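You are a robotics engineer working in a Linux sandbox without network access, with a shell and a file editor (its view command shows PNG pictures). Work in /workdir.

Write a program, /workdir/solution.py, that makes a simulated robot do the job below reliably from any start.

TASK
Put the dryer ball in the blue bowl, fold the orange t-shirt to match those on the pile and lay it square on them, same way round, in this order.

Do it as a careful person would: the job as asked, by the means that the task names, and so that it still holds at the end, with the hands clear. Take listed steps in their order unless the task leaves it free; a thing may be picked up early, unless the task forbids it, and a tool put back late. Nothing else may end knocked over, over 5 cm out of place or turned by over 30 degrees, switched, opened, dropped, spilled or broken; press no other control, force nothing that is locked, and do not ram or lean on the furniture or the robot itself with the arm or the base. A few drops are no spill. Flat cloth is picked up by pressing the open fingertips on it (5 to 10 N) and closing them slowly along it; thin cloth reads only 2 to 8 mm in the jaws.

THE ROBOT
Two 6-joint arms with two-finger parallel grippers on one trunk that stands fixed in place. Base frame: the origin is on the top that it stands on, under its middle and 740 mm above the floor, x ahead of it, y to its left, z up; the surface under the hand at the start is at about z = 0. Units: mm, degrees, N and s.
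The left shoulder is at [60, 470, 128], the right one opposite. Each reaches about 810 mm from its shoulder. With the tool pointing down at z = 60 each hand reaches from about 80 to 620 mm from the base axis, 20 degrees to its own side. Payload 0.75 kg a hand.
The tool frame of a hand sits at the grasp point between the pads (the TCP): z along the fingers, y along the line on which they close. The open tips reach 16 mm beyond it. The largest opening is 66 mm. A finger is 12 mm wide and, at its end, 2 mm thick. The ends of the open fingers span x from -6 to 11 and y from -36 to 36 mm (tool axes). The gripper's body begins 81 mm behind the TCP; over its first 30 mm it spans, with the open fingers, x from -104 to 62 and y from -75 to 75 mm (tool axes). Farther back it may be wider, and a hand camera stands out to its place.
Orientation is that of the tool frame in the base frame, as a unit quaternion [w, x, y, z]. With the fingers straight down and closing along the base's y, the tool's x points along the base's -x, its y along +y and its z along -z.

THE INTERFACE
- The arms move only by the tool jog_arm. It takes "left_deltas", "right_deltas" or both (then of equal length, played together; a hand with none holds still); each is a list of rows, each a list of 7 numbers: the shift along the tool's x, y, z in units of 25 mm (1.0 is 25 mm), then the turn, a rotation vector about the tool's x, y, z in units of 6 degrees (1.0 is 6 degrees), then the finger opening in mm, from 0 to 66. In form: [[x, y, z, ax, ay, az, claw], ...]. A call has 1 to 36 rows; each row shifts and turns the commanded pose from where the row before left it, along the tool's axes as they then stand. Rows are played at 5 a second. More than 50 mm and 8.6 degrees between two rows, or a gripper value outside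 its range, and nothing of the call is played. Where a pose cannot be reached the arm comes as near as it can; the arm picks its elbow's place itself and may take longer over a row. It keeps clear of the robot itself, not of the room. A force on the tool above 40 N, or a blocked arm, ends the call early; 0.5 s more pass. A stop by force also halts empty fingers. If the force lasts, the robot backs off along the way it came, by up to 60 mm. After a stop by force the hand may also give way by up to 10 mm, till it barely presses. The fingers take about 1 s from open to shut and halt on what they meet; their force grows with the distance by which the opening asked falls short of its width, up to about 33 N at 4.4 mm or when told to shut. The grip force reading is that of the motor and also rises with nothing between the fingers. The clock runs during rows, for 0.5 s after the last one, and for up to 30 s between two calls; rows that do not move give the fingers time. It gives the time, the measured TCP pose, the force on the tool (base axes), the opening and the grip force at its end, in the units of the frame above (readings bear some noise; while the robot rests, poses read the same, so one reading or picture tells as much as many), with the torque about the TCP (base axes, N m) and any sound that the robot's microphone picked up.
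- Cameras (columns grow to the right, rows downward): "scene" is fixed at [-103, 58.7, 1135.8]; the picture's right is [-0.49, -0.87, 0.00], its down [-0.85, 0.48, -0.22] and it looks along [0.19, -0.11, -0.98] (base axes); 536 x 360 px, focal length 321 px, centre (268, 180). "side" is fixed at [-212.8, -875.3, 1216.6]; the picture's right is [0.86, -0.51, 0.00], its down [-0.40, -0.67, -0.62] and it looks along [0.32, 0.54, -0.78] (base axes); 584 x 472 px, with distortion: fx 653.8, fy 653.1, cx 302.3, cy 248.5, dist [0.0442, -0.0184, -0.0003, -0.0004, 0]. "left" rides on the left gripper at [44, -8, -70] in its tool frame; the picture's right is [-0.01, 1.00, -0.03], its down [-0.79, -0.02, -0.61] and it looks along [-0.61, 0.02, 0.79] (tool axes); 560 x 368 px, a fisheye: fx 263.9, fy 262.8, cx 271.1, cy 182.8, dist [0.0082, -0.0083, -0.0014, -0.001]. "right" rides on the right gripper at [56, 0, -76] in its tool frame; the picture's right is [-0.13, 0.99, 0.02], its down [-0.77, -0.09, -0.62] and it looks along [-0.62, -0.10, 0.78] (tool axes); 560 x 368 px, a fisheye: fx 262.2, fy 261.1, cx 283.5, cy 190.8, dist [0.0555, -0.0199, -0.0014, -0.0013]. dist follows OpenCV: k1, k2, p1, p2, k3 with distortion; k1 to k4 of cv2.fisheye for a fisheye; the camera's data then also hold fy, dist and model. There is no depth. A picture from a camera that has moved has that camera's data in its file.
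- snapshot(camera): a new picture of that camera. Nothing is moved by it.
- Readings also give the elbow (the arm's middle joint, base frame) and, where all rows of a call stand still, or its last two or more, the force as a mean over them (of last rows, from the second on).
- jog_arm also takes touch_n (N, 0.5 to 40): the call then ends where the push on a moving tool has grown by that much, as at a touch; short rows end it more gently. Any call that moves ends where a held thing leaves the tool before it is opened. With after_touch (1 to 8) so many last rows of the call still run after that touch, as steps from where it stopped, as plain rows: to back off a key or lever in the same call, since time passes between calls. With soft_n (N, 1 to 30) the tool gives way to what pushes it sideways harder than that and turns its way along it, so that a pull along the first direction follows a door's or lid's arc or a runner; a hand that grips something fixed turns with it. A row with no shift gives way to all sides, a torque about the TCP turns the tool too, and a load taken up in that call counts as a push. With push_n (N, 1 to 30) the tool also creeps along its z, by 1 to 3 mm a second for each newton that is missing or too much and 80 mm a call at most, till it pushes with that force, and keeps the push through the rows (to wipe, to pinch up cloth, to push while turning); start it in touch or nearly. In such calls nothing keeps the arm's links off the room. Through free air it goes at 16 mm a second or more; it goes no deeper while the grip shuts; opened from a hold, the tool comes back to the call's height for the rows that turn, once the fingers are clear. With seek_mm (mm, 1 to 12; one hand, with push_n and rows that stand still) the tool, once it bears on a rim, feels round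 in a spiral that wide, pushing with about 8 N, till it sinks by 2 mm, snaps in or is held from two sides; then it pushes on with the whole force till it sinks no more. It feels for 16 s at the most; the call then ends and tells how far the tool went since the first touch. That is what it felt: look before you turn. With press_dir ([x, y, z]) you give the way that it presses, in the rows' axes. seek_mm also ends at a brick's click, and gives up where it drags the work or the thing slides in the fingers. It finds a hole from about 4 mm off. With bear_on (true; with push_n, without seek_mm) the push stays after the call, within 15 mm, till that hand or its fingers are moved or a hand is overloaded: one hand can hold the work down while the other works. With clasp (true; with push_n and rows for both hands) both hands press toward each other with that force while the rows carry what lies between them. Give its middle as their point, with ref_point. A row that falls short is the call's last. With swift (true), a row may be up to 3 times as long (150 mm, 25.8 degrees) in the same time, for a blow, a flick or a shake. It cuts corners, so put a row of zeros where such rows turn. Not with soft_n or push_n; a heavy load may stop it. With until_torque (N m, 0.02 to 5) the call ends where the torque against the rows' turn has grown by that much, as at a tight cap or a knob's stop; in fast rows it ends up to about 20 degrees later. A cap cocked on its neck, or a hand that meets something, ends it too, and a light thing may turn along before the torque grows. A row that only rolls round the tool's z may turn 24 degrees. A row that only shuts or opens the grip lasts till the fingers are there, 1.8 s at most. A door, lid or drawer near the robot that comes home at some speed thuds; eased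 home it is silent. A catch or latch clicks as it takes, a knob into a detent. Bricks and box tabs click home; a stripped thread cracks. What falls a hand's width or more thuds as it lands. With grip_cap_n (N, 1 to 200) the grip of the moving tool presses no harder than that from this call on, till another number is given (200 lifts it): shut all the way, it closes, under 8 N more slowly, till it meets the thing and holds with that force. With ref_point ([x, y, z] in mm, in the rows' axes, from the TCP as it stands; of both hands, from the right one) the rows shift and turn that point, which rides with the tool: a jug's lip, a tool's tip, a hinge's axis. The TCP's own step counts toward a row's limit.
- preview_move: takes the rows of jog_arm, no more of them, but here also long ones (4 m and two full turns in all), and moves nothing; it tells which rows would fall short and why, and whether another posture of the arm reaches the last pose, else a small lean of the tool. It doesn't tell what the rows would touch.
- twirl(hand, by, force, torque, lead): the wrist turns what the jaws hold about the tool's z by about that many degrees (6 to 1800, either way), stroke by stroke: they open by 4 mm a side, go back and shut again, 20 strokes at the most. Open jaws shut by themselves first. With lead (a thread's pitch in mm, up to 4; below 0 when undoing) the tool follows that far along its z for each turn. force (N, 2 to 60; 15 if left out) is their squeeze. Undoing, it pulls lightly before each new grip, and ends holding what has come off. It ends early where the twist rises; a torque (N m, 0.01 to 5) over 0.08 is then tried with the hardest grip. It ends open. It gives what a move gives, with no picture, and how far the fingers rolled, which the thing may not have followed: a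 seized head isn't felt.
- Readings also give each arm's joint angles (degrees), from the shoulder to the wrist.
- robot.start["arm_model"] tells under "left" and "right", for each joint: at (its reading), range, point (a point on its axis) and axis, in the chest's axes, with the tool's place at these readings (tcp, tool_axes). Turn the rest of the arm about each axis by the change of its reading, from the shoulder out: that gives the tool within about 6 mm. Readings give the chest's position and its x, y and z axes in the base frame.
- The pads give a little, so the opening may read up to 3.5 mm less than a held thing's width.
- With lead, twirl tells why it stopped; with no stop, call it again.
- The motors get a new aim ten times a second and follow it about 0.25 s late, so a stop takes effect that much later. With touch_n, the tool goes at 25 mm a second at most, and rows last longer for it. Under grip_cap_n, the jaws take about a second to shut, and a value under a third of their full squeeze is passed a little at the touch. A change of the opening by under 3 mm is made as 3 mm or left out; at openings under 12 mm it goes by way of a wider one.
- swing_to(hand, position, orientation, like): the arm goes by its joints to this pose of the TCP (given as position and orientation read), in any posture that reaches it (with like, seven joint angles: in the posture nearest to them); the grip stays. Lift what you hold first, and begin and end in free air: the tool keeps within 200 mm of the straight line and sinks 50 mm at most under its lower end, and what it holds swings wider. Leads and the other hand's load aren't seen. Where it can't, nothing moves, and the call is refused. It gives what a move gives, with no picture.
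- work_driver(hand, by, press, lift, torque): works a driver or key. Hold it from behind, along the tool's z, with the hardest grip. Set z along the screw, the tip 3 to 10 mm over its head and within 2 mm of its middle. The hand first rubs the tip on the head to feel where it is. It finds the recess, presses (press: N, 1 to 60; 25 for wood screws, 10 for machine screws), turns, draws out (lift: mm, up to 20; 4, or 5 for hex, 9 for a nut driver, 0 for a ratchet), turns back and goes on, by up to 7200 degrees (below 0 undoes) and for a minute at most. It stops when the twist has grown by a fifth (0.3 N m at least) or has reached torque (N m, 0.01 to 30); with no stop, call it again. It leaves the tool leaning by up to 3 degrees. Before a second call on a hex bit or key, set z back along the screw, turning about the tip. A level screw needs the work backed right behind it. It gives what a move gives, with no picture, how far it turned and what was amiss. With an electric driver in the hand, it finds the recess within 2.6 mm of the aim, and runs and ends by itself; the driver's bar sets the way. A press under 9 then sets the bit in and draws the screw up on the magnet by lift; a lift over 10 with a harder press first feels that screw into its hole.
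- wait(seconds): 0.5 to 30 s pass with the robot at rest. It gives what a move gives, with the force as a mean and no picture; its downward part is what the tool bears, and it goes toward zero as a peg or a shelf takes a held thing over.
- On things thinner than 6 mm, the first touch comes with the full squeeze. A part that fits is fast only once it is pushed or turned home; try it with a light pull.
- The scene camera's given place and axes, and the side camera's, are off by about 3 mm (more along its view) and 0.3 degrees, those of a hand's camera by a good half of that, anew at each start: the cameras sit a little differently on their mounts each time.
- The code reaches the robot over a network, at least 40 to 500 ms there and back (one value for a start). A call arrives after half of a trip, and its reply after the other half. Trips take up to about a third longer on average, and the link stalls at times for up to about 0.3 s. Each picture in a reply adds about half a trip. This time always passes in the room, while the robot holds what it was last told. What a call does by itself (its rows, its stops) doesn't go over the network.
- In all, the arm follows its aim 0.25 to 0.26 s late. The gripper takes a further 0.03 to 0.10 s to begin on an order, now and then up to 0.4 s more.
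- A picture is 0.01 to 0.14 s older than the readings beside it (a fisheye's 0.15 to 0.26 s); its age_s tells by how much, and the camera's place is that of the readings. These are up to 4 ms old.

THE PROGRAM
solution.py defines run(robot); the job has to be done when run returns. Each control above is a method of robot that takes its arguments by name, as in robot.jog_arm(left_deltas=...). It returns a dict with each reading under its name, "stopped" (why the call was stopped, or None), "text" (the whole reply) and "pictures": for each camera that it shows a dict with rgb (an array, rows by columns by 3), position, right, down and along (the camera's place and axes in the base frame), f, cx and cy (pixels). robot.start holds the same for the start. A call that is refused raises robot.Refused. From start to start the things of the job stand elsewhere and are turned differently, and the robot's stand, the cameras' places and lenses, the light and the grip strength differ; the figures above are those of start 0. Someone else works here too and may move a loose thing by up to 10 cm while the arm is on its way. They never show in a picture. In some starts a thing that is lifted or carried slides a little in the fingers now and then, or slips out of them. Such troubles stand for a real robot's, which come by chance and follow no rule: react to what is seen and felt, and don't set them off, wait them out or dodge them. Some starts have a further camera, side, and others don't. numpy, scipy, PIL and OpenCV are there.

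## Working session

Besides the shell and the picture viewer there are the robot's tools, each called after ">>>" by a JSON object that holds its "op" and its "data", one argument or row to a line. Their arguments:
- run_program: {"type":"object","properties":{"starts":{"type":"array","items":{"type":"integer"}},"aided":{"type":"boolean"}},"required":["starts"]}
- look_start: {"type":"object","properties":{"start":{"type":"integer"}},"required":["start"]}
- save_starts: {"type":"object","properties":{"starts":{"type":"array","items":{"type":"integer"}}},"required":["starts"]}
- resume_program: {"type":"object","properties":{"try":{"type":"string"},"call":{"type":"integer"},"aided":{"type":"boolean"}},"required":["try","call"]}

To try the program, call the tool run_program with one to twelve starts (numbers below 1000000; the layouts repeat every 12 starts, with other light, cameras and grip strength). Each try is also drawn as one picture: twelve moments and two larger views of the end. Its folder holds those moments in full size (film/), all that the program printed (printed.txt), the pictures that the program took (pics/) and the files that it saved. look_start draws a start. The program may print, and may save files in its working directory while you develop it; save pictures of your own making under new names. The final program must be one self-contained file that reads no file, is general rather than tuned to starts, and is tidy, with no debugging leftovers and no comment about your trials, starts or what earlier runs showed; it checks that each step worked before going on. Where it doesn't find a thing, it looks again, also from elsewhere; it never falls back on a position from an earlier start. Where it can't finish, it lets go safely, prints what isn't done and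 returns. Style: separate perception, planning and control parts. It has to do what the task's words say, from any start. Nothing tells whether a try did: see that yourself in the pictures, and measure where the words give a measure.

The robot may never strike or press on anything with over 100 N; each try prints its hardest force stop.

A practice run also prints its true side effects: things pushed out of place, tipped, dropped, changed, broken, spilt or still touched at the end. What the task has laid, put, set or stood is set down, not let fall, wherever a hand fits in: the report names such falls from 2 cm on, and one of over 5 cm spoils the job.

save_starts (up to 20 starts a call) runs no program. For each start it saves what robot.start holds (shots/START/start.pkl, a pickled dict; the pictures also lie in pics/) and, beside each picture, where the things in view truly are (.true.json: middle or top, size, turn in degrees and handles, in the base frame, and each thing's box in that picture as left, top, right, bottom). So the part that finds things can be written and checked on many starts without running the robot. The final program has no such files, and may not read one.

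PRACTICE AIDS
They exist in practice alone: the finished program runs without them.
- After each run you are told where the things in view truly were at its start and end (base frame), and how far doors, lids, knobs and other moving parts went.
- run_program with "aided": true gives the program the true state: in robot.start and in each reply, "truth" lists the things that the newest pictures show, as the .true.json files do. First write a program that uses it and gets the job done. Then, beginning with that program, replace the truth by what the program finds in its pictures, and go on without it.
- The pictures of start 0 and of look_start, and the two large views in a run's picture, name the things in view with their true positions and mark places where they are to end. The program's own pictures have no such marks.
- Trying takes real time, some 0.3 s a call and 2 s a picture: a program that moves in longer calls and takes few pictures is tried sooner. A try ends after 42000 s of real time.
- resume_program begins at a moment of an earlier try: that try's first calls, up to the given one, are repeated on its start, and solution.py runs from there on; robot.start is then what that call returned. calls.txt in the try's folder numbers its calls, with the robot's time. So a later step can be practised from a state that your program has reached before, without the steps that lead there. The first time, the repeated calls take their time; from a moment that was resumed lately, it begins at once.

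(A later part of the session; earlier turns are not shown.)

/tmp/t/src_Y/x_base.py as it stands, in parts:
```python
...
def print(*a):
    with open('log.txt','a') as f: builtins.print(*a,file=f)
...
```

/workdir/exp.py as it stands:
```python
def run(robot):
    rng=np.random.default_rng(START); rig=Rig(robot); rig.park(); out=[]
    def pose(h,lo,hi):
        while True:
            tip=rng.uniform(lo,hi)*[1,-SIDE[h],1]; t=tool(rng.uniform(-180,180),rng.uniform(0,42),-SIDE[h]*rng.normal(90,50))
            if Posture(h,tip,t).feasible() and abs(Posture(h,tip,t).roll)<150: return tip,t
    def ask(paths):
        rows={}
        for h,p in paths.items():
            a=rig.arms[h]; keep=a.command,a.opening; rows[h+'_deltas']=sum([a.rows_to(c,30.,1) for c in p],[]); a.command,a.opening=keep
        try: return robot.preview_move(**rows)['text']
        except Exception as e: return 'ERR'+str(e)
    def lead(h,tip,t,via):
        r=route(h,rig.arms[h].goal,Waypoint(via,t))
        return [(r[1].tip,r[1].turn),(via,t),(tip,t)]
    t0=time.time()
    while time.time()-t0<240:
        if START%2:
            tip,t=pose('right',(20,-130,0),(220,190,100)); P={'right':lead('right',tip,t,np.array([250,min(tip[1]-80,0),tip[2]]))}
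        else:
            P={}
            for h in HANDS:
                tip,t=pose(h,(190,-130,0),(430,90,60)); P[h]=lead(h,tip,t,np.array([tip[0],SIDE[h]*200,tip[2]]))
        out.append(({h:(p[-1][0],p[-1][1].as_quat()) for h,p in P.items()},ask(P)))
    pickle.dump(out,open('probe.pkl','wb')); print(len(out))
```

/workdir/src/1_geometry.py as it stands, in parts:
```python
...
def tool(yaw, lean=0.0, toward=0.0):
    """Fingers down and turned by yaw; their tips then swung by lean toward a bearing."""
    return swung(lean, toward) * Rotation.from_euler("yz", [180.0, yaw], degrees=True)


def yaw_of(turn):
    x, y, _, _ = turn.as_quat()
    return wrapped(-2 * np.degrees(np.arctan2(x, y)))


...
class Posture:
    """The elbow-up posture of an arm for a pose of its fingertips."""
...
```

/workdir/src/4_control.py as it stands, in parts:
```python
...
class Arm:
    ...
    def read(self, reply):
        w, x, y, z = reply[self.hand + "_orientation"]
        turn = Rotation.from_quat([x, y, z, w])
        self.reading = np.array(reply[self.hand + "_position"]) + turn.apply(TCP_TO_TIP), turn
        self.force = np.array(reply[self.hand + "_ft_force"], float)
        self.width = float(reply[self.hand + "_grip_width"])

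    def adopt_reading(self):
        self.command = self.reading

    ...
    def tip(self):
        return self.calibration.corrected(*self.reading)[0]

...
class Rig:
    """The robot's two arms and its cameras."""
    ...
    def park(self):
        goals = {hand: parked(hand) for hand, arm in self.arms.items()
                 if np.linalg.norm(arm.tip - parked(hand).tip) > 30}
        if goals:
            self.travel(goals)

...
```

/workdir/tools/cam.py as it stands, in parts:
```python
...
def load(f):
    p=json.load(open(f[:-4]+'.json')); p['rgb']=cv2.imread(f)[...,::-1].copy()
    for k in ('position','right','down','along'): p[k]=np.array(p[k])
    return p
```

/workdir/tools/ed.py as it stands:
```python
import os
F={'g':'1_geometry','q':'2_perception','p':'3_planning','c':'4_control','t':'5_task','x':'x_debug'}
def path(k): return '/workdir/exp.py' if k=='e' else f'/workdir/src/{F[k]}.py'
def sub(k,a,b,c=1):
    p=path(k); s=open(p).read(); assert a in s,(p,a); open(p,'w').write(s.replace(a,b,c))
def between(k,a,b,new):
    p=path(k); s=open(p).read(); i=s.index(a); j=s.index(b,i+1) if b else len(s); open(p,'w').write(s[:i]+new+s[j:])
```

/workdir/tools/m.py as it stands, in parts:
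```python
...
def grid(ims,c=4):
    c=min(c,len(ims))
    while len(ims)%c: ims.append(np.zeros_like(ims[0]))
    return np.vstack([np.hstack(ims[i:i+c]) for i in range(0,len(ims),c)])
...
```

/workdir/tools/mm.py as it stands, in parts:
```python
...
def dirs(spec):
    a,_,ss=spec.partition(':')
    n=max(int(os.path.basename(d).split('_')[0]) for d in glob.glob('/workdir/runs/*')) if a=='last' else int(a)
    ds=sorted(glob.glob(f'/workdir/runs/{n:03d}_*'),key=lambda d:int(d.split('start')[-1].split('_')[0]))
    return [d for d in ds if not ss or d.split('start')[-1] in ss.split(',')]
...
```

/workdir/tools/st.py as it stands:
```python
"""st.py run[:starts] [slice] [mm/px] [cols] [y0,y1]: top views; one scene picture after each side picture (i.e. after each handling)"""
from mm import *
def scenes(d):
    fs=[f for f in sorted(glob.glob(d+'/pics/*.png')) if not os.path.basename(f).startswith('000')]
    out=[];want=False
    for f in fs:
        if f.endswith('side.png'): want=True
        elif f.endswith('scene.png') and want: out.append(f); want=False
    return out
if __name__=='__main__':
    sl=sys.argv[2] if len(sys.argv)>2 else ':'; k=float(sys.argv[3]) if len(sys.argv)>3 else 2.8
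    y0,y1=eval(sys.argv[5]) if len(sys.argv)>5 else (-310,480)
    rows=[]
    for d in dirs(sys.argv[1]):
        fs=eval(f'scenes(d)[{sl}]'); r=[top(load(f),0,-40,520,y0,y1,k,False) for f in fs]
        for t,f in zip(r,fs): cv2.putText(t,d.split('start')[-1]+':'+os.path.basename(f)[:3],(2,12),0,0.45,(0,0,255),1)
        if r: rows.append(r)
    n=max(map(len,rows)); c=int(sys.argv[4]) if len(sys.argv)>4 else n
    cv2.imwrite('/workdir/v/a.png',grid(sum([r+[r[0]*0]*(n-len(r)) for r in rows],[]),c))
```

>>> {"op": "run_program", "data": {
  "starts": [0,1,2,3],
  "aided": true
}}

```text
start 0: the program ran to its end; ended at 214 s after 909 calls; force stops 0; side effects: none; picture: runs/015_start0/film.png
truly, at the start (base frame, mm): dryer ball middle [100.0, 258.0, 27.0], turned 71.0 degrees; blue bowl top [272.0, -494.0, 3.0], turned 97.0 degrees; orange t-shirt middle [270.0, -110.0, 20.0], its own corners (two of the hem, then the upper outer ends) [[311.0, -109.0, 2.0], [319.0, -85.0, 1.0], [238.0, -19.0, 1.0], [392.0, -172.0, 1.0]], the middle of its top edge [281.0, -158.0, 1.0], 28% lying open; enamel bowl middle [272.0, -494.0, 19.0], turned 97.0 degrees; folded t-shirt middle [336.0, 383.0, 51.0], turned 91.0 degrees; folded t-shirt middle [328.0, 375.0, 30.0], turned 92.0 degrees; folded t-shirt middle [334.0, 384.0, 10.0], turned 89.0 degrees
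truly, at the end (base frame, mm): dryer ball middle [100.0, 258.0, 27.0], turned 71.0 degrees; blue bowl top [272.0, -494.0, 3.0], turned 97.0 degrees; orange t-shirt middle [270.0, -110.0, 20.0], its own corners (two of the hem, then the upper outer ends) [[311.0, -109.0, 2.0], [319.0, -85.0, 1.0], [238.0, -19.0, 1.0], [392.0, -172.0, 1.0]], the middle of its top edge [281.0, -158.0, 1.0], 28% lying open; folded t-shirt middle [336.0, 383.0, 51.0], turned 91.0 degrees; enamel bowl middle [272.0, -494.0, 19.0], turned 97.0 degrees; folded t-shirt middle [328.0, 375.0, 30.0], turned 92.0 degrees; folded t-shirt middle [334.0, 384.0, 10.0], turned 89.0 degrees; side brush middle [265.0, 832.0, 41.0], turned 88.0 degrees; side brush middle [105.0, 838.0, 41.0], turned 88.0 degrees
908

start 1: the program ran to its end; ended at 223 s after 1282 calls; force stops 0; side effects: none; picture: runs/015_start1/film.png
truly, at the start (base frame, mm): dryer ball middle [56.0, 201.0, 26.0], turned -123.0 degrees; blue bowl top [237.0, -402.0, 3.0], turned 83.0 degrees; orange t-shirt middle [157.0, -86.0, 20.0], its own corners (two of the hem, then the upper outer ends) [[199.0, -91.0, 2.0], [209.0, -69.0, 0.0], [139.0, 9.0, 0.0], [269.0, -166.0, 1.0]], the middle of its top edge [161.0, -135.0, 0.0], 28% lying open; enamel bowl middle [237.0, -402.0, 20.0], turned 83.0 degrees; folded t-shirt middle [291.0, 293.0, 51.0], turned 96.0 degrees; folded t-shirt middle [285.0, 283.0, 30.0], turned 97.0 degrees; folded t-shirt middle [289.0, 289.0, 9.0], turned 95.0 degrees; side brush middle [284.0, 767.0, 39.0], turned 84.0 degrees
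truly, at the end (base frame, mm): dryer ball middle [56.0, 201.0, 26.0], turned -123.0 degrees; blue bowl top [237.0, -402.0, 3.0], turned 83.0 degrees; orange t-shirt middle [157.0, -86.0, 20.0], its own corners (two of the hem, then the upper outer ends) [[199.0, -91.0, 2.0], [209.0, -69.0, 0.0], [139.0, 9.0, 0.0], [269.0, -166.0, 1.0]], the middle of its top edge [161.0, -135.0, 0.0], 28% lying open; enamel bowl middle [237.0, -402.0, 20.0], turned 83.0 degrees; folded t-shirt middle [291.0, 293.0, 51.0], turned 96.0 degrees; folded t-shirt middle [285.0, 283.0, 30.0], turned 97.0 degrees; folded t-shirt middle [289.0, 289.0, 9.0], turned 95.0 degrees; side brush middle [284.0, 767.0, 39.0], turned 84.0 degrees; side brush middle [125.0, 784.0, 39.0], turned 84.0 degrees
1281

start 2: the program ran to its end; ended at 247 s after 758 calls; force stops 0; side effects: none; picture: runs/015_start2/film.png
truly, at the start (base frame, mm): dryer ball middle [105.0, 292.0, 21.0], turned 118.0 degrees; blue bowl top [294.0, -416.0, -2.0], turned 52.0 degrees; orange t-shirt middle [205.0, -49.0, 15.0], its own corners (two of the hem, then the upper outer ends) [[239.0, -72.0, -4.0], [259.0, -58.0, -4.0], [233.0, 43.0, -5.0], [267.0, -171.0, -4.0]], the middle of its top edge [185.0, -94.0, -5.0], 29% lying open; enamel bowl middle [294.0, -416.0, 13.0], turned 52.0 degrees; folded t-shirt middle [301.0, 358.0, 46.0], turned 93.0 degrees; folded t-shirt middle [294.0, 351.0, 25.0], turned 95.0 degrees; folded t-shirt middle [300.0, 360.0, 4.0], turned 92.0 degrees
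truly, at the end (base frame, mm): dryer ball middle [105.0, 292.0, 21.0], turned 118.0 degrees; blue bowl top [294.0, -416.0, -2.0], turned 52.0 degrees; orange t-shirt middle [205.0, -49.0, 15.0], its own corners (two of the hem, then the upper outer ends) [[239.0, -72.0, -4.0], [259.0, -58.0, -4.0], [233.0, 43.0, -5.0], [267.0, -171.0, -4.0]], the middle of its top edge [185.0, -94.0, -5.0], 29% lying open; folded t-shirt middle [301.0, 358.0, 46.0], turned 93.0 degrees; enamel bowl middle [294.0, -416.0, 13.0], turned 52.0 degrees; folded t-shirt middle [294.0, 351.0, 25.0], turned 95.0 degrees; folded t-shirt middle [300.0, 360.0, 4.0], turned 92.0 degrees
757

start 3: the program ran to its end; ended at 216 s after 1353 calls; force stops 0; side effects: none; picture: runs/015_start3/film.png
truly, at the start (base frame, mm): dryer ball middle [18.0, 328.0, 21.0], turned -59.0 degrees; blue bowl top [158.0, -292.0, 0.0], turned 103.0 degrees; orange t-shirt middle [242.0, -38.0, 17.0], its own corners (two of the hem, then the upper outer ends) [[281.0, -51.0, -1.0], [296.0, -32.0, -2.0], [244.0, 59.0, -3.0], [334.0, -139.0, -2.0]], the middle of its top edge [235.0, -86.0, -3.0], 29% lying open; folded t-shirt middle [233.0, 254.0, 48.0], turned 107.0 degrees; folded t-shirt middle [229.0, 243.0, 27.0], turned 108.0 degrees; folded t-shirt middle [232.0, 250.0, 6.0], turned 105.0 degrees; enamel bowl middle [158.0, -292.0, 17.0], turned 103.0 degrees
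truly, at the end (base frame, mm): dryer ball middle [18.0, 328.0, 21.0], turned -59.0 degrees; blue bowl top [158.0, -292.0, 0.0], turned 103.0 degrees; orange t-shirt middle [242.0, -38.0, 17.0], its own corners (two of the hem, then the upper outer ends) [[281.0, -51.0, -1.0], [296.0, -32.0, -2.0], [244.0, 59.0, -3.0], [334.0, -139.0, -2.0]], the middle of its top edge [235.0, -86.0, -3.0], 29% lying open; folded t-shirt middle [233.0, 254.0, 48.0], turned 107.0 degrees; folded t-shirt middle [229.0, 243.0, 27.0], turned 108.0 degrees; folded t-shirt middle [232.0, 250.0, 6.0], turned 105.0 degrees; enamel bowl middle [158.0, -292.0, 17.0], turned 103.0 degrees
1352
```

```bash
cd /workdir; cat > /tmp/t/col.py <<'E'
import sys,pickle,re,collections; sys.path[:0]=['/workdir','/workdir/tools']
import numpy as np, solution as S
from scipy.spatial.transform import Rotation as R
def data(ss):
    out=[]
    for s in ss:
        for P,t in pickle.load(open(f'/workdir/runs/015_start{s}/probe.pkl','rb')):
            out.append(({h:(p[0],R.from_quat(p[1])) for h,p in P.items()},t))
    return out
if __name__=='__main__':
  for ss in((1,3),(0,2)):
    c=collections.Counter(re.sub(r'short by.*?\)','',t)[:150] for P,t in data(ss))
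    for k,v in c.most_common(9): print(v,repr(k))
E
python3 /tmp/t/col.py
```

```text
2131 'every row is in reach'
437 "right hand would fall short: row 3 (row 3: the arm would meet the robot's body; "
43 'right hand would fall short: row 2, 3 (row 2: joint 6 at its end (1 is at the shoulder); '
12 'right hand would fall short: row 3 (row 3: joint 6 at its end (1 is at the shoulder); '
6 'right hand would fall short: row 2 (row 2: joint 6 at its end (1 is at the shoulder); '
2 "right hand would fall short: row 2 (row 2: the arm can't take that pose from this posture; "
2 "right hand would fall short: row 2, 3 (row 2: the arm can't take that pose from this posture; "
1280 'every row is in reach'
280 'left hand would fall short: row 3 (row 3: the arm would meet the other arm; \nright hand would fall short: row 3 (row 3: the arm would meet the other a'
47 'left hand would fall short: row 3 (row 3: the arm would meet the other arm; '
21 'right hand would fall short: row 3 (row 3: the arm would meet the other arm; '
8 'left hand would fall short: row 2, 3 (row 2: joint 6 at its end (1 is at the shoulder); '
7 'right hand would fall short: row 2, 3 (row 2: joint 6 at its end (1 is at the shoulder); '
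7 'left hand would fall short: row 2, 3 (row 2: joint 6 at its end (1 is at the shoulder); \nright hand would fall short: row 3 (row 3: the arm would meet'
4 'left hand would fall short: row 2 (row 2: joint 6 at its end (1 is at the shoulder); '
4 'right hand would fall short: row 2 (row 2: joint 6 at its end (1 is at the shoulder); '
```

```bash
cd /workdir; cat > /tmp/t/col2.py <<'E'
from col import *
from scipy.optimize import least_squares
def prep(ss,word):
    D=[]
    for P,t in data(ss):
        if t.startswith('every'): y=0
        elif word in t and 'row 2' not in t and 'joint' not in t: y=1
        else: continue
        sh=[float(v) for v in re.findall(r'short by ([\d.]+) mm',t)]
        D.append(([(p[0],p[1].as_matrix(),S.Posture(h,*p).pivots[2],S.Posture(h,*p).pivots[3]) for h,p in P.items()],y,max(sh) if sh else 0))
    arms=[[np.array([d[0][i][k] for d in D]) for k in range(4)] for i in range(len(D[0][0]))]
    return arms,np.array([d[1] for d in D]),np.array([d[2] for d in D])
A,ya,sa=prep((1,3),'body'); B,yb,sb=prep((0,2),'other arm')
names='rf zf ry rz rr bx bz br kx kz kr mr wr f1 f2 f3 mast base bh'.split()
p0=np.array([20,35,55,110,25,80,105,35,45,90,15,40,42,40,30,30,40,55,30.])
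def spheres(a,p):
    q=dict(zip(names,p)); tip,M,el,wr=a
    loc=np.array([(0,0,-q['zf'],q['rf']),(0,q['ry'],-q['rz'],q['rr']),(0,-q['ry'],-q['rz'],q['rr']),(-q['bx'],0,-q['bz'],q['br']),(q['kx'],0,-q['kz'],q['kr']),(0,0,-115,q['mr']),(0,0,-165,q['mr']),(0,0,-216,q['wr'])])
    c=tip[:,None]+np.einsum('nij,kj->nki',M,loc[:,:3]); s=np.linspace(.1,.9,9)
    c=np.concatenate([c,wr[:,None]+s[None,:,None]*(el-wr)[:,None]],1)
    return c,np.r_[loc[:,3],np.interp(s,[.1,.25,.4],[q['f1'],q['f2'],q['f3']])]
def gaps(p):
    q=dict(zip(names,p)); c,r=spheres(A[0],p); rho=np.linalg.norm(c[...,:2],axis=2)
    ga=np.minimum(rho-q['mast'],np.hypot(np.maximum(rho-q['base'],0),np.maximum(c[...,2]-q['bh'],0)))-r
    (c1,r1),(c2,r2)=spheres(B[0],p),spheres(B[1],p)
    gb=(np.linalg.norm(c1[:,:,None]-c2[:,None],axis=3)-r1[:,None]-r2).reshape(len(c1),-1)
    return ga,gb
def res(p,T):
    ga,gb=gaps(p); g=np.r_[ga.min(1),gb.min(1)]; y=np.r_[ya,yb]
    return np.r_[np.sqrt(np.logaddexp(0,g*(2*y-1)/T)),(p-p0)/25]
p=p0
for T in(10,6,4): p=least_squares(res,p,args=(T,),diff_step=1e-2).x
print(dict(zip(names,p.round())))
ga,gb=gaps(p)
for g,y in((ga.min(1),ya),(gb.min(1),yb)):
    print('wrong',((g<0)!=y).sum(),'of',len(y),'hit gaps max',np.sort(g[y==1])[-8:].round(),'free gaps min',np.sort(g[y==0])[:8].round())
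print(np.bincount(ga.argmin(1)[ya==1]))
E
cd /tmp/t; python3 col2.py
```

```text
{'rf': np.float64(10.0), 'zf': np.float64(3.0), 'ry': np.float64(53.0), 'rz': np.float64(138.0), 'rr': np.float64(12.0), 'bx': np.float64(81.0), 'bz': np.float64(117.0), 'br': np.float64(12.0), 'kx': np.float64(30.0), 'kz': np.float64(71.0), 'kr': np.float64(9.0), 'mr': np.float64(34.0), 'wr': np.float64(13.0), 'f1': np.float64(-1.0), 'f2': np.float64(0.0), 'f3': np.float64(21.0), 'mast': np.float64(23.0), 'base': np.float64(69.0), 'bh': np.float64(37.0)}
wrong 158 of 2568 hit gaps max [22. 22. 23. 24. 25. 33. 35. 43.] free gaps min [-29. -22. -21. -20. -20. -20. -19. -19.]
wrong 148 of 1629 hit gaps max [22. 22. 23. 24. 26. 26. 29. 32.] free gaps min [-47. -47. -47. -39. -27. -27. -27. -26.]
[82 45 26 78 14 75 62  6  3  9 16 21]
```

```bash
cd /tmp/t; cat > col3.py <<'E'
exec(open('col2.py').read().split('names=')[0])
loc=np.array([(0,0,0),(0,0,-45),(0,0,-110),(0,0,-165),(0,0,-216),(0,55,-105),(0,-55,-105),(-80,0,-100),(-80,0,-130),(45,0,-90),(45,0,-130)],float)
def pts(a):
    tip,M,el,wr=a; c=tip[:,None]+np.einsum('nij,kj->nki',M,loc); s=np.array([.15,.3,.5,.7])
    return np.concatenate([c,wr[:,None]+s[None,:,None]*(el-wr)[:,None]],1)
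c=pts(A[0]); rho=np.linalg.norm(c[...,:2],axis=2)
for k in range(c.shape[1]): print(loc[k] if k<len(loc) else k,np.sort(rho[ya==0,k])[[0,1,2,5,10,20]].round(), 'hit frac by bins',[ (b,round(ya[(rho[:,k]>=b)&(rho[:,k]<b+20)].mean(),2)) for b in range(0,120,20) if ((rho[:,k]>=b)&(rho[:,k]<b+20)).any()])
E
python3 col3.py 2>&1 | sed 's/np.float64//g'
```

```text
[0. 0. 0.] [28. 33. 33. 41. 46. 56.] hit frac by bins [(20, (0.91)), (40, (0.81)), (60, (0.59)), (80, (0.33)), (100, (0.21))]
[  0.   0. -45.] [38. 44. 46. 51. 55. 61.] hit frac by bins [(0, (1.0)), (20, (0.98)), (40, (0.85)), (60, (0.72)), (80, (0.37)), (100, (0.2))]
[   0.    0. -110.] [45. 48. 53. 57. 60. 67.] hit frac by bins [(0, (1.0)), (20, (1.0)), (40, (0.93)), (60, (0.68)), (80, (0.37)), (100, (0.19))]
[   0.    0. -165.] [32. 38. 39. 46. 53. 62.] hit frac by bins [(0, (1.0)), (20, (0.96)), (40, (0.87)), (60, (0.57)), (80, (0.39)), (100, (0.2))]
[   0.    0. -216.] [ 8. 18. 18. 27. 41. 49.] hit frac by bins [(0, (0.88)), (20, (0.89)), (40, (0.71)), (60, (0.54)), (80, (0.35)), (100, (0.22))]
[   0.   55. -105.] [23. 25. 27. 34. 38. 43.] hit frac by bins [(0, (1.0)), (20, (0.85)), (40, (0.6)), (60, (0.37)), (80, (0.32)), (100, (0.23))]
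[   0.  -55. -105.] [26. 28. 34. 40. 42. 50.] hit frac by bins [(0, (1.0)), (20, (0.88)), (40, (0.56)), (60, (0.51)), (80, (0.45)), (100, (0.37))]
[ -80.    0. -100.] [15. 15. 25. 28. 30. 36.] hit frac by bins [(0, (0.94)), (20, (0.7)), (40, (0.44)), (60, (0.43)), (80, (0.3)), (100, (0.29))]
[ -80.    0. -130.] [18. 23. 23. 30. 36. 41.] hit frac by bins [(0, (0.97)), (20, (0.75)), (40, (0.49)), (60, (0.38)), (80, (0.32)), (100, (0.31))]
[ 45.   0. -90.] [12. 14. 18. 24. 32. 37.] hit frac by bins [(0, (0.81)), (20, (0.62)), (40, (0.59)), (60, (0.51)), (80, (0.42)), (100, (0.24))]
[  45.    0. -130.] [16. 17. 18. 22. 29. 39.] hit frac by bins [(0, (0.8)), (20, (0.65)), (40, (0.57)), (60, (0.53)), (80, (0.37)), (100, (0.26))]
11 [20. 20. 21. 27. 30. 39.] hit frac by bins [(0, (0.86)), (20, (0.71)), (40, (0.56)), (60, (0.49)), (80, (0.38)), (100, (0.26))]
12 [11. 15. 17. 21. 30. 36.] hit frac by bins [(0, (0.73)), (20, (0.52)), (40, (0.47)), (60, (0.47)), (80, (0.31)), (100, (0.37))]
13 [46. 49. 50. 53. 60. 70.] hit frac by bins [(40, (0.52)), (60, (0.39)), (80, (0.39)), (100, (0.34))]
14 [102. 103. 105. 108. 114. 120.] hit frac by bins [(100, (0.48))]
```

```bash
cd /tmp/t; cat > col4.py <<'E'
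exec(open('col3.py').read().split('for k in range')[0])
import cv2
ims=[]
for ks in([2,3,4],[11,12,13],[0,1],[7]):
    im=np.full((420,200,3),255,np.uint8)
    for y,col in((1,(0,0,255)),(0,(0,120,0))):
        for k in ks:
            for r,z in zip(rho[ya==y,k],c[ya==y,k,2]): cv2.circle(im,(int(r),int(410-z)),1,col,-1)
    ims.append(im)
im=np.full((420,420,3),255,np.uint8)
for y,col in((1,(0,0,255)),(0,(0,120,0))):
    for k in (2,3,4,11,12,13):
        for x,yy,z in c[ya==y,k]: cv2.circle(im,(int(210-2*yy),int(260-2*x)),1,col,-1)
cv2.circle(im,(210,260),60,(255,0,0)); ims.append(im)
s=cv2.imread('/workdir/runs/014_start205/pics/100_side.png'); ims.append(cv2.resize(s,(int(420*s.shape[1]/s.shape[0]),420)))
cv2.imwrite('/workdir/v/a.png',np.hstack(ims))
E
rm -f /workdir/v/a.png; python3 col4.py
```

```text
(no output)
```

View /workdir/v/a.png

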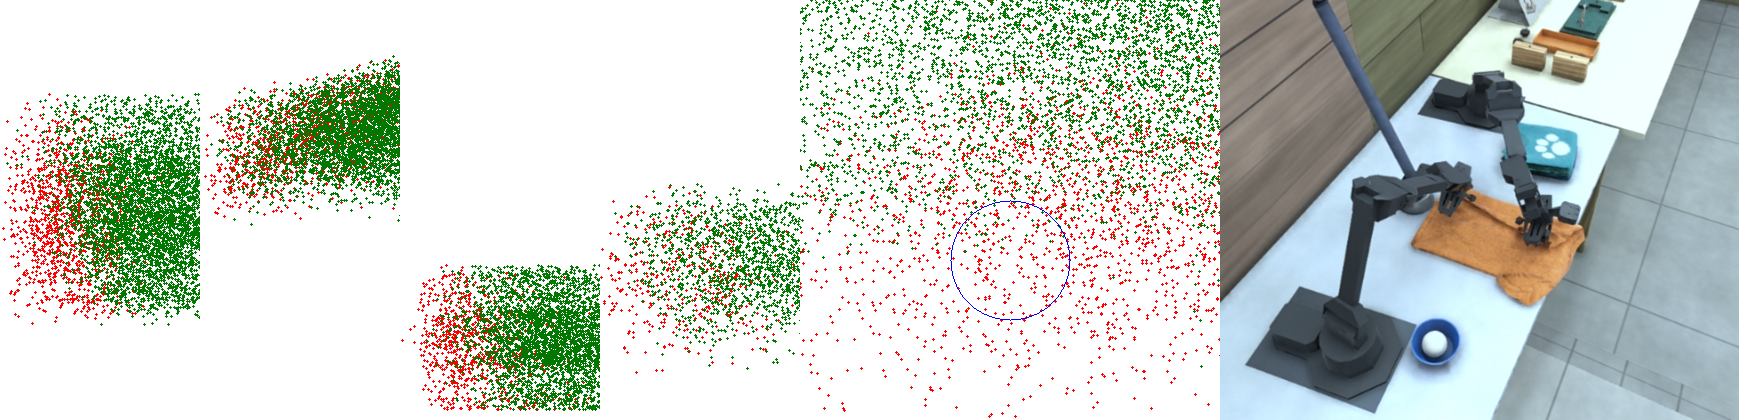

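```bash
cd /tmp/t; python3 - <<'E'
s=open('col.py').read()
s=s.replace("""        for P,t in pickle""","""        st=pickle.load(open(f'/workdir/runs/015_start{s}/st/3.pkl','rb'))
        def fix(h,tip,r):
            (ct,cr),(mt,mr)=st[h][0],st[h][4]; d=mr*cr.inv()
            return (mt+d.apply(tip-ct),d*r) if FIX else (tip,r)
        print(s,[((v[4][0]-v[0][0]).round(),(v[4][1]*v[0][1].inv()).as_rotvec(degrees=True).round(1)) for v in st.values()])
        for P,t in pickle""").replace("h:(p[0],R.from_quat(p[1]))","h:fix(h,p[0],R.from_quat(p[1]))").replace("def data","FIX=len(sys.argv)>1\ndef data")
open('col.py','w').write(s)
E
python3 col2.py 1 | sed 's/np.float64//g'
```

```text
Traceback (most recent call last):
  File "/tmp/t/col2.py", line 13, in <module>
    A,ya,sa=prep((1,3),'body'); B,yb,sb=prep((0,2),'other arm')
            ~~~~^^^^^^^^^^^^^^
  File "/tmp/t/col2.py", line 5, in prep
    for P,t in data(ss):
               ~~~~^^^^
  File "/tmp/t/col.py", line 8, in data
    st=pickle.load(open(f'/workdir/runs/015_start{s}/st/3.pkl','rb'))
                   ~~~~^^^^^^^^^^^^^^^^^^^^^^^^^^^^^^^^^^^^^^^^^^^^^
FileNotFoundError: [Errno 2] No such file or directory: '/workdir/runs/015_start1/st/3.pkl'
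```

```bash
cd /workdir; python3 - <<'E'
import sys; sys.path.insert(0,'/workdir/tools')
from ed import *
sub('e','rig=Rig(robot); rig.park(); out','rig=Rig(robot); out')
sub('e','time.time()-t0<240','time.time()-t0<330')
sub('e',"; print(len(out))","""; print(len(out))
    a=rig.arms['right']; far={'right':[(np.array([720.,-470,50]),tool(0))]}; print(ask(far)[40:])
    rig.park(); print(ask(far)[40:],a.reading[0]-a.command[0]); a.adopt_reading(); print(ask(far)[40:])""")
E
./mk
```

```text
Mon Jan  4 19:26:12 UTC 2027
```

>>> {"op": "run_program", "data": {
  "starts": [0,1],
  "aided": true
}}

```text
start 0: the program ran to its end; ended at 304 s after 1298 calls; force stops 0; side effects: none; picture: runs/016_start0/film.png
truly, at the start (base frame, mm): dryer ball middle [100.0, 258.0, 27.0], turned 71.0 degrees; blue bowl top [272.0, -494.0, 3.0], turned 97.0 degrees; orange t-shirt middle [270.0, -110.0, 20.0], its own corners (two of the hem, then the upper outer ends) [[311.0, -109.0, 2.0], [319.0, -85.0, 1.0], [238.0, -19.0, 1.0], [392.0, -172.0, 1.0]], the middle of its top edge [281.0, -158.0, 1.0], 28% lying open; enamel bowl middle [272.0, -494.0, 19.0], turned 97.0 degrees; folded t-shirt middle [336.0, 383.0, 51.0], turned 91.0 degrees; folded t-shirt middle [328.0, 375.0, 30.0], turned 92.0 degrees; folded t-shirt middle [334.0, 384.0, 10.0], turned 89.0 degrees
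truly, at the end (base frame, mm): dryer ball middle [100.0, 258.0, 27.0], turned 71.0 degrees; blue bowl top [272.0, -494.0, 3.0], turned 97.0 degrees; orange t-shirt middle [270.0, -110.0, 20.0], its own corners (two of the hem, then the upper outer ends) [[311.0, -109.0, 2.0], [319.0, -85.0, 1.0], [238.0, -19.0, 1.0], [392.0, -172.0, 1.0]], the middle of its top edge [281.0, -158.0, 1.0], 28% lying open; folded t-shirt middle [336.0, 383.0, 51.0], turned 91.0 degrees; enamel bowl middle [272.0, -494.0, 19.0], turned 97.0 degrees; folded t-shirt middle [328.0, 375.0, 30.0], turned 92.0 degrees; folded t-shirt middle [334.0, 384.0, 10.0], turned 89.0 degrees; side brush middle [265.0, 832.0, 41.0], turned 88.0 degrees; side brush middle [105.0, 838.0, 41.0], turned 88.0 degrees
1294
1: the arm is stretched; short by 101.0 mm and 0.0 degrees; no clear posture reaches the last pose from here)
1: the arm is stretched; short by 85.0 mm and 2.0 degrees; no clear posture reaches the last pose from here) [ 0.1  0.5 -0.5]
1: the arm is stretched; short by 86.0 mm and 2.0 degrees; no clear posture reaches the last pose from here)

start 1: the program ran to its end; ended at 311 s after 1799 calls; force stops 0; side effects: none; picture: runs/016_start1/film.png
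truly, at the start (base frame, mm): dryer ball middle [56.0, 201.0, 26.0], turned -123.0 degrees; blue bowl top [237.0, -402.0, 3.0], turned 83.0 degrees; orange t-shirt middle [157.0, -86.0, 20.0], its own corners (two of the hem, then the upper outer ends) [[199.0, -91.0, 2.0], [209.0, -69.0, 0.0], [139.0, 9.0, 0.0], [269.0, -166.0, 1.0]], the middle of its top edge [161.0, -135.0, 0.0], 28% lying open; enamel bowl middle [237.0, -402.0, 20.0], turned 83.0 degrees; folded t-shirt middle [291.0, 293.0, 51.0], turned 96.0 degrees; folded t-shirt middle [285.0, 283.0, 30.0], turned 97.0 degrees; folded t-shirt middle [289.0, 289.0, 9.0], turned 95.0 degrees; side brush middle [284.0, 767.0, 39.0], turned 84.0 degrees
truly, at the end (base frame, mm): dryer ball middle [56.0, 201.0, 26.0], turned -123.0 degrees; blue bowl top [237.0, -402.0, 3.0], turned 83.0 degrees; orange t-shirt middle [157.0, -86.0, 20.0], its own corners (two of the hem, then the upper outer ends) [[199.0, -91.0, 2.0], [209.0, -69.0, 0.0], [139.0, 9.0, 0.0], [269.0, -166.0, 1.0]], the middle of its top edge [161.0, -135.0, 0.0], 28% lying open; enamel bowl middle [237.0, -402.0, 20.0], turned 83.0 degrees; folded t-shirt middle [291.0, 293.0, 51.0], turned 96.0 degrees; folded t-shirt middle [285.0, 283.0, 30.0], turned 97.0 degrees; folded t-shirt middle [289.0, 289.0, 9.0], turned 95.0 degrees; side brush middle [284.0, 767.0, 39.0], turned 84.0 degrees; side brush middle [125.0, 784.0, 39.0], turned 84.0 degrees
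1795
1: the arm is stretched; short by 99.0 mm and 0.0 degrees; no clear posture reaches the last pose from here)
1: the arm is stretched; short by 86.0 mm and 2.0 degrees; no clear posture reaches the last pose from here) [-1.3 -0.8  2.2]
1: the arm is stretched; short by 87.0 mm and 2.0 degrees; no clear posture reaches the last pose from here)
```

```bash
cd /tmp/t; cat > col.py <<'E'
import sys,pickle,re,collections; sys.path[:0]=['/workdir','/workdir/tools']
import numpy as np, solution as S
from scipy.spatial.transform import Rotation as R
def data(ss):
    return [({h:(p[0],R.from_quat(p[1])) for h,p in P.items()},t) for P,t in pickle.load(open(f'/workdir/runs/016_start{ss[0]}/probe.pkl','rb'))]
E
python3 - <<'E'
s=open('col2.py').read()
s=s.replace("mast base bh'","mast base bh x0 y0 sx sy'").replace("40,55,30.])","25,45,30.,0,0,0,0])").replace("rho=np.linalg.norm(c[...,:2],axis=2)\n","rho=np.linalg.norm(c[...,:2],axis=2); rh2=np.hypot(c[...,0]-q['x0']-q['sx']*c[...,2]/200,c[...,1]-q['y0']-q['sy']*c[...,2]/200)\n").replace("minimum(rho-q['mast']","minimum(rh2-q['mast']")
s=s.replace("for T in(10,6,4): p=least_squares(res,p,args=(T,),diff_step=1e-2).x","for T in(10,6,4): p=least_squares(lambda u:res(u-1000,T),p+1000,diff_step=1e-3).x-1000")
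open('col2.py','w').write(s)
E
python3 col2.py | sed 's/np.float64//g'
```

```text
{'rf': (11.0), 'zf': (19.0), 'ry': (41.0), 'rz': (136.0), 'rr': (16.0), 'bx': (85.0), 'bz': (124.0), 'br': (14.0), 'kx': (34.0), 'kz': (82.0), 'kr': (5.0), 'mr': (26.0), 'wr': (25.0), 'f1': (23.0), 'f2': (50.0), 'f3': (15.0), 'mast': (51.0), 'base': (45.0), 'bh': (30.0), 'x0': (35.0), 'y0': (-3.0), 'sx': (-91.0), 'sy': (8.0)}
wrong 55 of 1743 hit gaps max [ 8. 10. 10. 11. 12. 13. 13. 18.] free gaps min [-16. -15. -14. -14. -10.  -7.  -7.  -7.]
wrong 123 of 1257 hit gaps max [19. 19. 20. 21. 21. 24. 24. 26.] free gaps min [-42. -38. -34. -33. -32. -32. -24. -23.]
[84 46 22 72 18  8  6  6  2 17  5]
```

```bash
cd /tmp/t; cat > col2.py <<'E'
from col import *
from scipy.optimize import least_squares
def prep(ss,word):
    D=[];Y=[]
    for P,t in data(ss):
        if t.startswith('every'): y=0
        elif word in t and 'row 2' not in t and 'joint' not in t: y=1
        else: continue
        if len(P)==2 and P['left'][0][1]<P['right'][0][1]-40: continue
        D.append([(p[0],p[1].as_matrix(),S.Posture(h,*p).pivots[2],S.Posture(h,*p).pivots[3]) for h,p in P.items()]); Y.append(y)
    return [[np.array([d[i][k] for d in D]) for k in range(4)] for i in range(len(D[0]))],np.array(Y)
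A,ya=prep((1,3),'body'); B,yb=prep((0,2),'other arm')
P0=dict(rf=20,zf=35,ry=55,rz=115,rr=25,bx=80,bz=115,br=35,kx=45,kz=90,kr=15,mr=40,wr=42,f1=40,f2=35,f3=30,mast=20,base=50,bh=140,x0=-20,y0=0,foot=55,fh=20)
names=list(P0); p0=np.array(list(P0.values()),float)
def spheres(a,p):
    q=dict(zip(names,p)); tip,M,el,wr=a
    loc=np.array([(0,0,-q['zf'],q['rf']),(0,q['ry'],-q['rz'],q['rr']),(0,-q['ry'],-q['rz'],q['rr']),(-q['bx'],0,-q['bz'],q['br']),(q['kx'],0,-q['kz'],q['kr']),(0,0,-100,q['mr']),(0,0,-160,q['mr']),(0,0,-216,q['wr'])])
    c=tip[:,None]+np.einsum('nij,kj->nki',M,loc[:,:3]); s=np.linspace(.1,.9,9)
    c=np.concatenate([c,wr[:,None]+s[None,:,None]*(el-wr)[:,None]],1)
    return c,np.r_[loc[:,3],np.interp(s,[.1,.25,.4],[q['f1'],q['f2'],q['f3']])]
def gaps(p):
    q=dict(zip(names,p)); c,r=spheres(A[0],p); rho=np.linalg.norm(c[...,:2],axis=2); rh2=np.hypot(c[...,0]-q['x0'],c[...,1]-q['y0'])
    cyl=lambda r,h:np.hypot(np.maximum(rho-r,0),np.maximum(c[...,2]-h,0))+np.minimum(np.maximum(rho-r,c[...,2]-h),0)
    ga=np.minimum.reduce([rh2-q['mast'],cyl(q['base'],q['bh']),cyl(q['foot'],q['fh'])])-r
    (c1,r1),(c2,r2)=spheres(B[0],p),spheres(B[1],p)
    gb=(np.linalg.norm(c1[:,:,None]-c2[:,None],axis=3)-r1[:,None]-r2).reshape(len(c1),-1)
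    return ga,gb
def res(p,T):
    ga,gb=gaps(p); g=np.r_[ga.min(1),gb.min(1)]; y=np.r_[ya,yb]
    return np.r_[np.sqrt(np.logaddexp(0,g*(2*y-1)/T)),(p-p0)/12]
p=p0
for T in(8,5,3): p=least_squares(lambda u:res(u-1000,T),p+1000,diff_step=1e-3,max_nfev=25).x-1000
print(dict(zip(names,p.round().tolist())))
ga,gb=gaps(p)
for g,y in((ga.min(1),ya),(gb.min(1),yb)):
    print('wrong',((g<0)!=y).sum(),'of',len(y),y.sum(),'hit gaps max',np.sort(g[y==1])[-8:].round(),'free gaps min',np.sort(g[y==0])[:8].round())
E
python3 col2.py
```

```text
{'rf': 9.0, 'zf': 17.0, 'ry': 35.0, 'rz': 134.0, 'rr': 19.0, 'bx': 94.0, 'bz': 125.0, 'br': 11.0, 'kx': 49.0, 'kz': 96.0, 'kr': -0.0, 'mr': 29.0, 'wr': 21.0, 'f1': 20.0, 'f2': 24.0, 'f3': 24.0, 'mast': 28.0, 'base': 47.0, 'bh': 129.0, 'x0': -34.0, 'y0': 1.0, 'foot': 68.0, 'fh': 51.0}
wrong 59 of 1743 286 hit gaps max [ 7.  7.  7.  8. 10. 10. 10. 13.] free gaps min [-22. -14. -12. -11. -10.  -9.  -9.  -9.]
wrong 75 of 1055 150 hit gaps max [13. 13. 14. 16. 17. 21. 24. 24.] free gaps min [-37. -37. -35. -35. -24. -21. -19. -16.]
```

```bash
cd /tmp/t; cat > col5.py <<'E'
exec(open('col2.py').read().split('P0=')[0])
loc=np.array([(0,0,-20),(0,0,-110),(0,0,-165),(0,0,-216),(0,55,-120),(0,-55,-120),(-85,0,-120),(45,0,-90)],float)
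N='tip body motor wrist r+ r- brk knob f15 f3 f5 f7'.split()
def pts(a):
    tip,M,el,wr=a; c=tip[:,None]+np.einsum('nij,kj->nki',M,loc); s=np.array([.15,.3,.5,.7])
    return np.concatenate([c,wr[:,None]+s[None,:,None]*(el-wr)[:,None]],1)
d=np.linalg.norm(pts(B[0])[:,:,None]-pts(B[1])[:,None],axis=3); m=d.reshape(len(d),-1).min(1)
print([(b,int(((m>=b)&(m<b+10)).sum()),round(float(yb[(m>=b)&(m<b+10)].mean()),2)) for b in range(0,140,10)])
print(N); print(d[yb==0].min(0).round().astype(int))
for i in np.argsort(np.where(yb==0,m,999))[:5]: print(B[0][0][i].round(),B[1][0][i].round(),m[i].round(),[N[k] for k in divmod(d[i].argmin(),12)])
# real collisions
import glob
for s,n in((206,107),(210,89),(214,103)):
    st=pickle.load(open(f'/workdir/runs/014_start{s}/st/{n}.pkl','rb'))
    a=[[np.array([x]) for x in (v[4][0],v[4][1].as_matrix(),*S.Posture(h,*v[4]).pivots[2:4])] for h,v in st.items()]
    dd=np.linalg.norm(pts(a[0])[0][:,None]-pts(a[1])[0][None],axis=2); print(s,dd.min().round(),[N[k] for k in divmod(dd.argmin(),12)],[x[3].round() for x in a],[x[2].round() for x in a],[round(S.yaw_of(v[4][1])) for v in st.values()])
E
python3 col5.py
```

```text
[(0, 6, 0.67), (10, 65, 0.62), (20, 88, 0.5), (30, 103, 0.4), (40, 79, 0.19), (50, 83, 0.07), (60, 75, 0.0), (70, 64, 0.0), (80, 57, 0.0), (90, 60, 0.0), (100, 58, 0.0), (110, 58, 0.0), (120, 47, 0.0), (130, 30, 0.0)]
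['tip', 'body', 'motor', 'wrist', 'r+', 'r-', 'brk', 'knob', 'f15', 'f3', 'f5', 'f7']
[[ 13  51 105 151  55  44  71  34 174 199 230 260]
 [ 65  23  15  65  30  15  24  15  92 130 183 229]
 [115  65  20  14  35  36  28  54  56  96 152 198]
 [156 106  60  18  69  77  56 100  33  77 136 176]
 [ 64  30  26  49  15  12  12  23  79 108 144 179]
 [ 66  20  34  59   8  10  13  16  78 102 144 189]
 [ 64  15  33  68  12  30  15  11  64  81 123 160]
 [ 47  38  51  87  22  23  28  22 104 129 170 215]
 [180 127  74  33  90 100  65 115  64 106 164 214]
 [194 136 100  77  99 122  76 137 106 144 198 255]
 [212 150 116 102 118 155 107 157 146 191 249 304]
 [243 185 155 143 159 161 127 176 183 225 283 341]]
[225.  82.  47.] [251.  38.  45.] 8.0 ['r-', 'r+']
[303.  81.  32.] [320.  14.  27.] 9.0 ['r-', 'r+']
[330. -78.  51.] [ 267. -111.   43.] 10.0 ['r-', 'r-']
[226. -54.  17.] [ 201. -125.   48.] 11.0 ['brk', 'knob']
[277. -27.  44.] [413. -29.  27.] 12.0 ['brk', 'r+']
206 72.0 ['f3', 'wrist'] [array([[318., -56., 222.]]), array([[224.,  13., 180.]])] [array([[186., 213., 237.]]), array([[ 138., -241.,  315.]])] [2, -178]
210 76.0 ['f15', 'wrist'] [array([[285., -60., 246.]]), array([[203., -21., 209.]])] [array([[168., 215., 259.]]), array([[ 123., -272.,  353.]])] [3, 176]
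214 71.0 ['f15', 'wrist'] [array([[283., -62., 242.]]), array([[202., -40., 220.]])] [array([[167., 214., 257.]]), array([[ 120., -289.,  367.]])] [3, 179]
```

```bash
cd /workdir/tools
rm -f ../v/a.png; python3 - <<'E'
from st import *
ims=[]
for s in (204,205,212):
    d=dirs(f'014:{s}')[0]; fs=scenes(d)
    for f in fs[1:]: ims.append(cv2.resize(top(load(f),0,30,330,-200,200,1.0,False),(400,300)))
    w=[f for f in sorted(glob.glob(d+'/pics/*.png')) if f.endswith(('left.png','right.png'))]
    ims.append(cv2.resize(cv2.imread(w[-2]),(400,300)))
cv2.imwrite('/workdir/v/a.png',grid(ims,4))
E
grep -A40 'Body(' ../runs/014_start204/log.txt | cut -c1-170 | head -32
```

```text
Body(frame=F([71.6  6.1],-1.0), width=np.float64(319.53794934861196), match=np.float64(0.9236908410320648)) [436.4 193.2] [  -1.2 -218.8]
[74 136s/798] do/handle l[425 183 43] e[4 1 3] F[ 0 -1 3] w34.2 L0 | r[114 157 38] e[ 4 -1 -2] F[-1 -2 3] w36.8 L30
   cal right 3.0 [ 0.1  0.2 -0.1 -1.2 -0.2 -0.6] [ 6.5 -0.7 -2.1]
   cal left 1.0 [ 0.2 -0.1 -0.1  0.6 -0.1 -0.7] [2.4 1.1 1.5]
[77 138s/820] pinch/press l[425 180 5] e[ 7 -1 10] F[ 0 -1 14] w34.0 L1 | r[112 166 9] e[ 5 6 21] F[ 4 8 20] w37.2 L32
[78 139s/832] pinch/press r[112 163 10] e[5 4 6] F[ 0 -3 8] w36.5 L32
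[79 140s/867] handle/pinch l[425 167 5] e[ 7 3 10] F[-7 7 14] w3.0 L1 | r[103 149 10] e[7 5 6] F[ 4 15 11] w4.0 L31
[80 143s/932] do/handle l[422 19 16] e[ 3 2 -2] F[-2 4 3] w3.0 L19 | r[102 52 12] e[ 4 2 -2] F[3 9 4] w2.2 L39
[82 145s/975] handle/let_go l[422 19 11] e[ 3 2 -7] F[ 6 -10 2] w40.0 L19 | r[102 54 17] e[4 4 3] F[3 6 7] w39.5 L39
[83 146s/1001] let_go/withdraw l[418 -7 26] e[ 2 4 -6] F[-3 6 0] w40.0 L19 | r[105 20 17] e[ 2 0 -10] F[ 3 10 -2] w40.0 L38
[84 147s/1016] let_go/withdraw l[408 -12 46] e[ 1 3 -22] F[ 8 -14 -2] w40.0 L20 | r[119 8 45] e[ 2 -1 -13] F[ 2 5 -4] w40.2 L38
[85 154s/1023] look_at_shirt/park l[341 498 196] e[ 1 -2 -2] F[6 1 0] w40.0 L1 | r[ 338 -499 195] e[-2 1 -3] F[-5 1 -4] w40.2 L2
   truth 86 [[76, -160, 11], [87, -6, 15], [400, -7, 8], [410, -197, 18]] neck [486.0, 0.0, 1.0] open 0.7 top 29.0 box [[55, 45], [70, -159], [407, -217], [470, 97]]
[87 159s/1029] do/handle l[ 111 -158 32] e[ 6 2 -8] F[0 2 3] w37.0 L33 | r[ 408 -205 45] e[3 1 5] F[1 1 3] w34.2 L1
   cal left 2.3 [ 0.1 -0.  -0.2  0.4 -0.  -0.9] [3.3 2.9 1.4]
   cal right 1.6 [ 0.   0.2 -0.1 -1.3 -0.1 -0.5] [ 6.4 -0.9 -2. ]
[90 161s/1047] pinch/press l[ 105 -169 8] e[ 5 -6 20] F[ 1 -2 20] w37.5 L35 | r[ 406 -205 2] e[5 1 7] F[-1 -1 6] w34.0 L1
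[91 162s/1062] pinch/press l[ 105 -166 8] e[ 5 -4 3] F[-2 6 9] w36.8 L35 | r[ 406 -205 2] e[5 1 8] F[-2 -1 10] w34.0 L1
[92 164s/1104] handle/pinch l[ 97 -152 8] e[ 7 -4 3] F[ 3 -13 11] w2.5 L34 | r[ 407 -191 2] e[ 6 -2 7] F[-6 -6 11] w3.2 L1
[93 167s/1180] do/handle l[101 -28 10] e[ 4 -2 -4] F[ 3 -6 7] w2.5 L41 | r[411 8 21] e[3 1 3] F[2 4 3] w3.0 L16
[95 169s/1225] handle/let_go l[100 -32 17] e[ 3 -6 3] F[-1 0 6] w38.8 L42 | r[411 7 17] e[ 3 -1 -1] F[ -7 -14 0] w40.0 L16
[96 170s/1246] let_go/withdraw l[105 3 17] e[ 2 -1 -10] F[ 3 -7 1] w39.2 L41 | r[408 33 29] e[ 2 -1 -3] F[1 1 2] w40.0 L17
[97 171s/1261] let_go/withdraw l[122 18 39] e[ 2 4 -18] F[ 0 -3 -4] w39.5 L40 | r[397 36 50] e[ 1 0 -18] F[ 7 14 -1] w40.0 L18
[98 178s/1274] look_at_shirt/park l[338 499 196] e[-2 -1 -2] F[-6 0 -3] w39.5 L1 | r[ 341 -499 193] e[ 1 1 -5] F[ 3 0 -4] w40.0 L2
   truth 99 [[81, 29, 26], [92, 53, 12], [397, -7, 8], [412, 25, 34]] neck [481.0, -6.0, 1.0] open 0.47 top 42.0 box [[78, 106], [60, -25], [468, -96], [472, 92]]
strip Box(frame=F([285.2  13.1],-5.4), length=np.float64(426.19169533805785), width=np.float64(190.36904213458166))
[100 182s/1278] do/handle l[93 96 41] e[ 4 2 -3] F[ 1 -1 3] w36.5 L29 | r[ 76 -21 44] e[ 3 -1 0] F[0 1 3] w37.0 L30
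   cal left 2.7 [ 0.1 -0.  -0.3  0.6 -0.  -1.1] [2.2 2.9 1.1]
   cal right 2.9 [ 0.1  0.2 -0.1 -1.4 -0.1 -0.5] [ 6.2 -0.9 -2. ]
[103 183s/1281] pinch/press l[91 94 36] e[ 6 2 39] F[ 0 -2 4] w36.5 L29 | r[ 75 -21 44] e[ 5 -2 48] F[0 3 5] w37.0 L30
   !! ["right hand out of reach, approached as far as the arm can: row 1 (row 1: the arm would meet the robot's body; short by 5.0 mm and 0.0 degrees)"]
FAIL Traceback (most recent call last):
```

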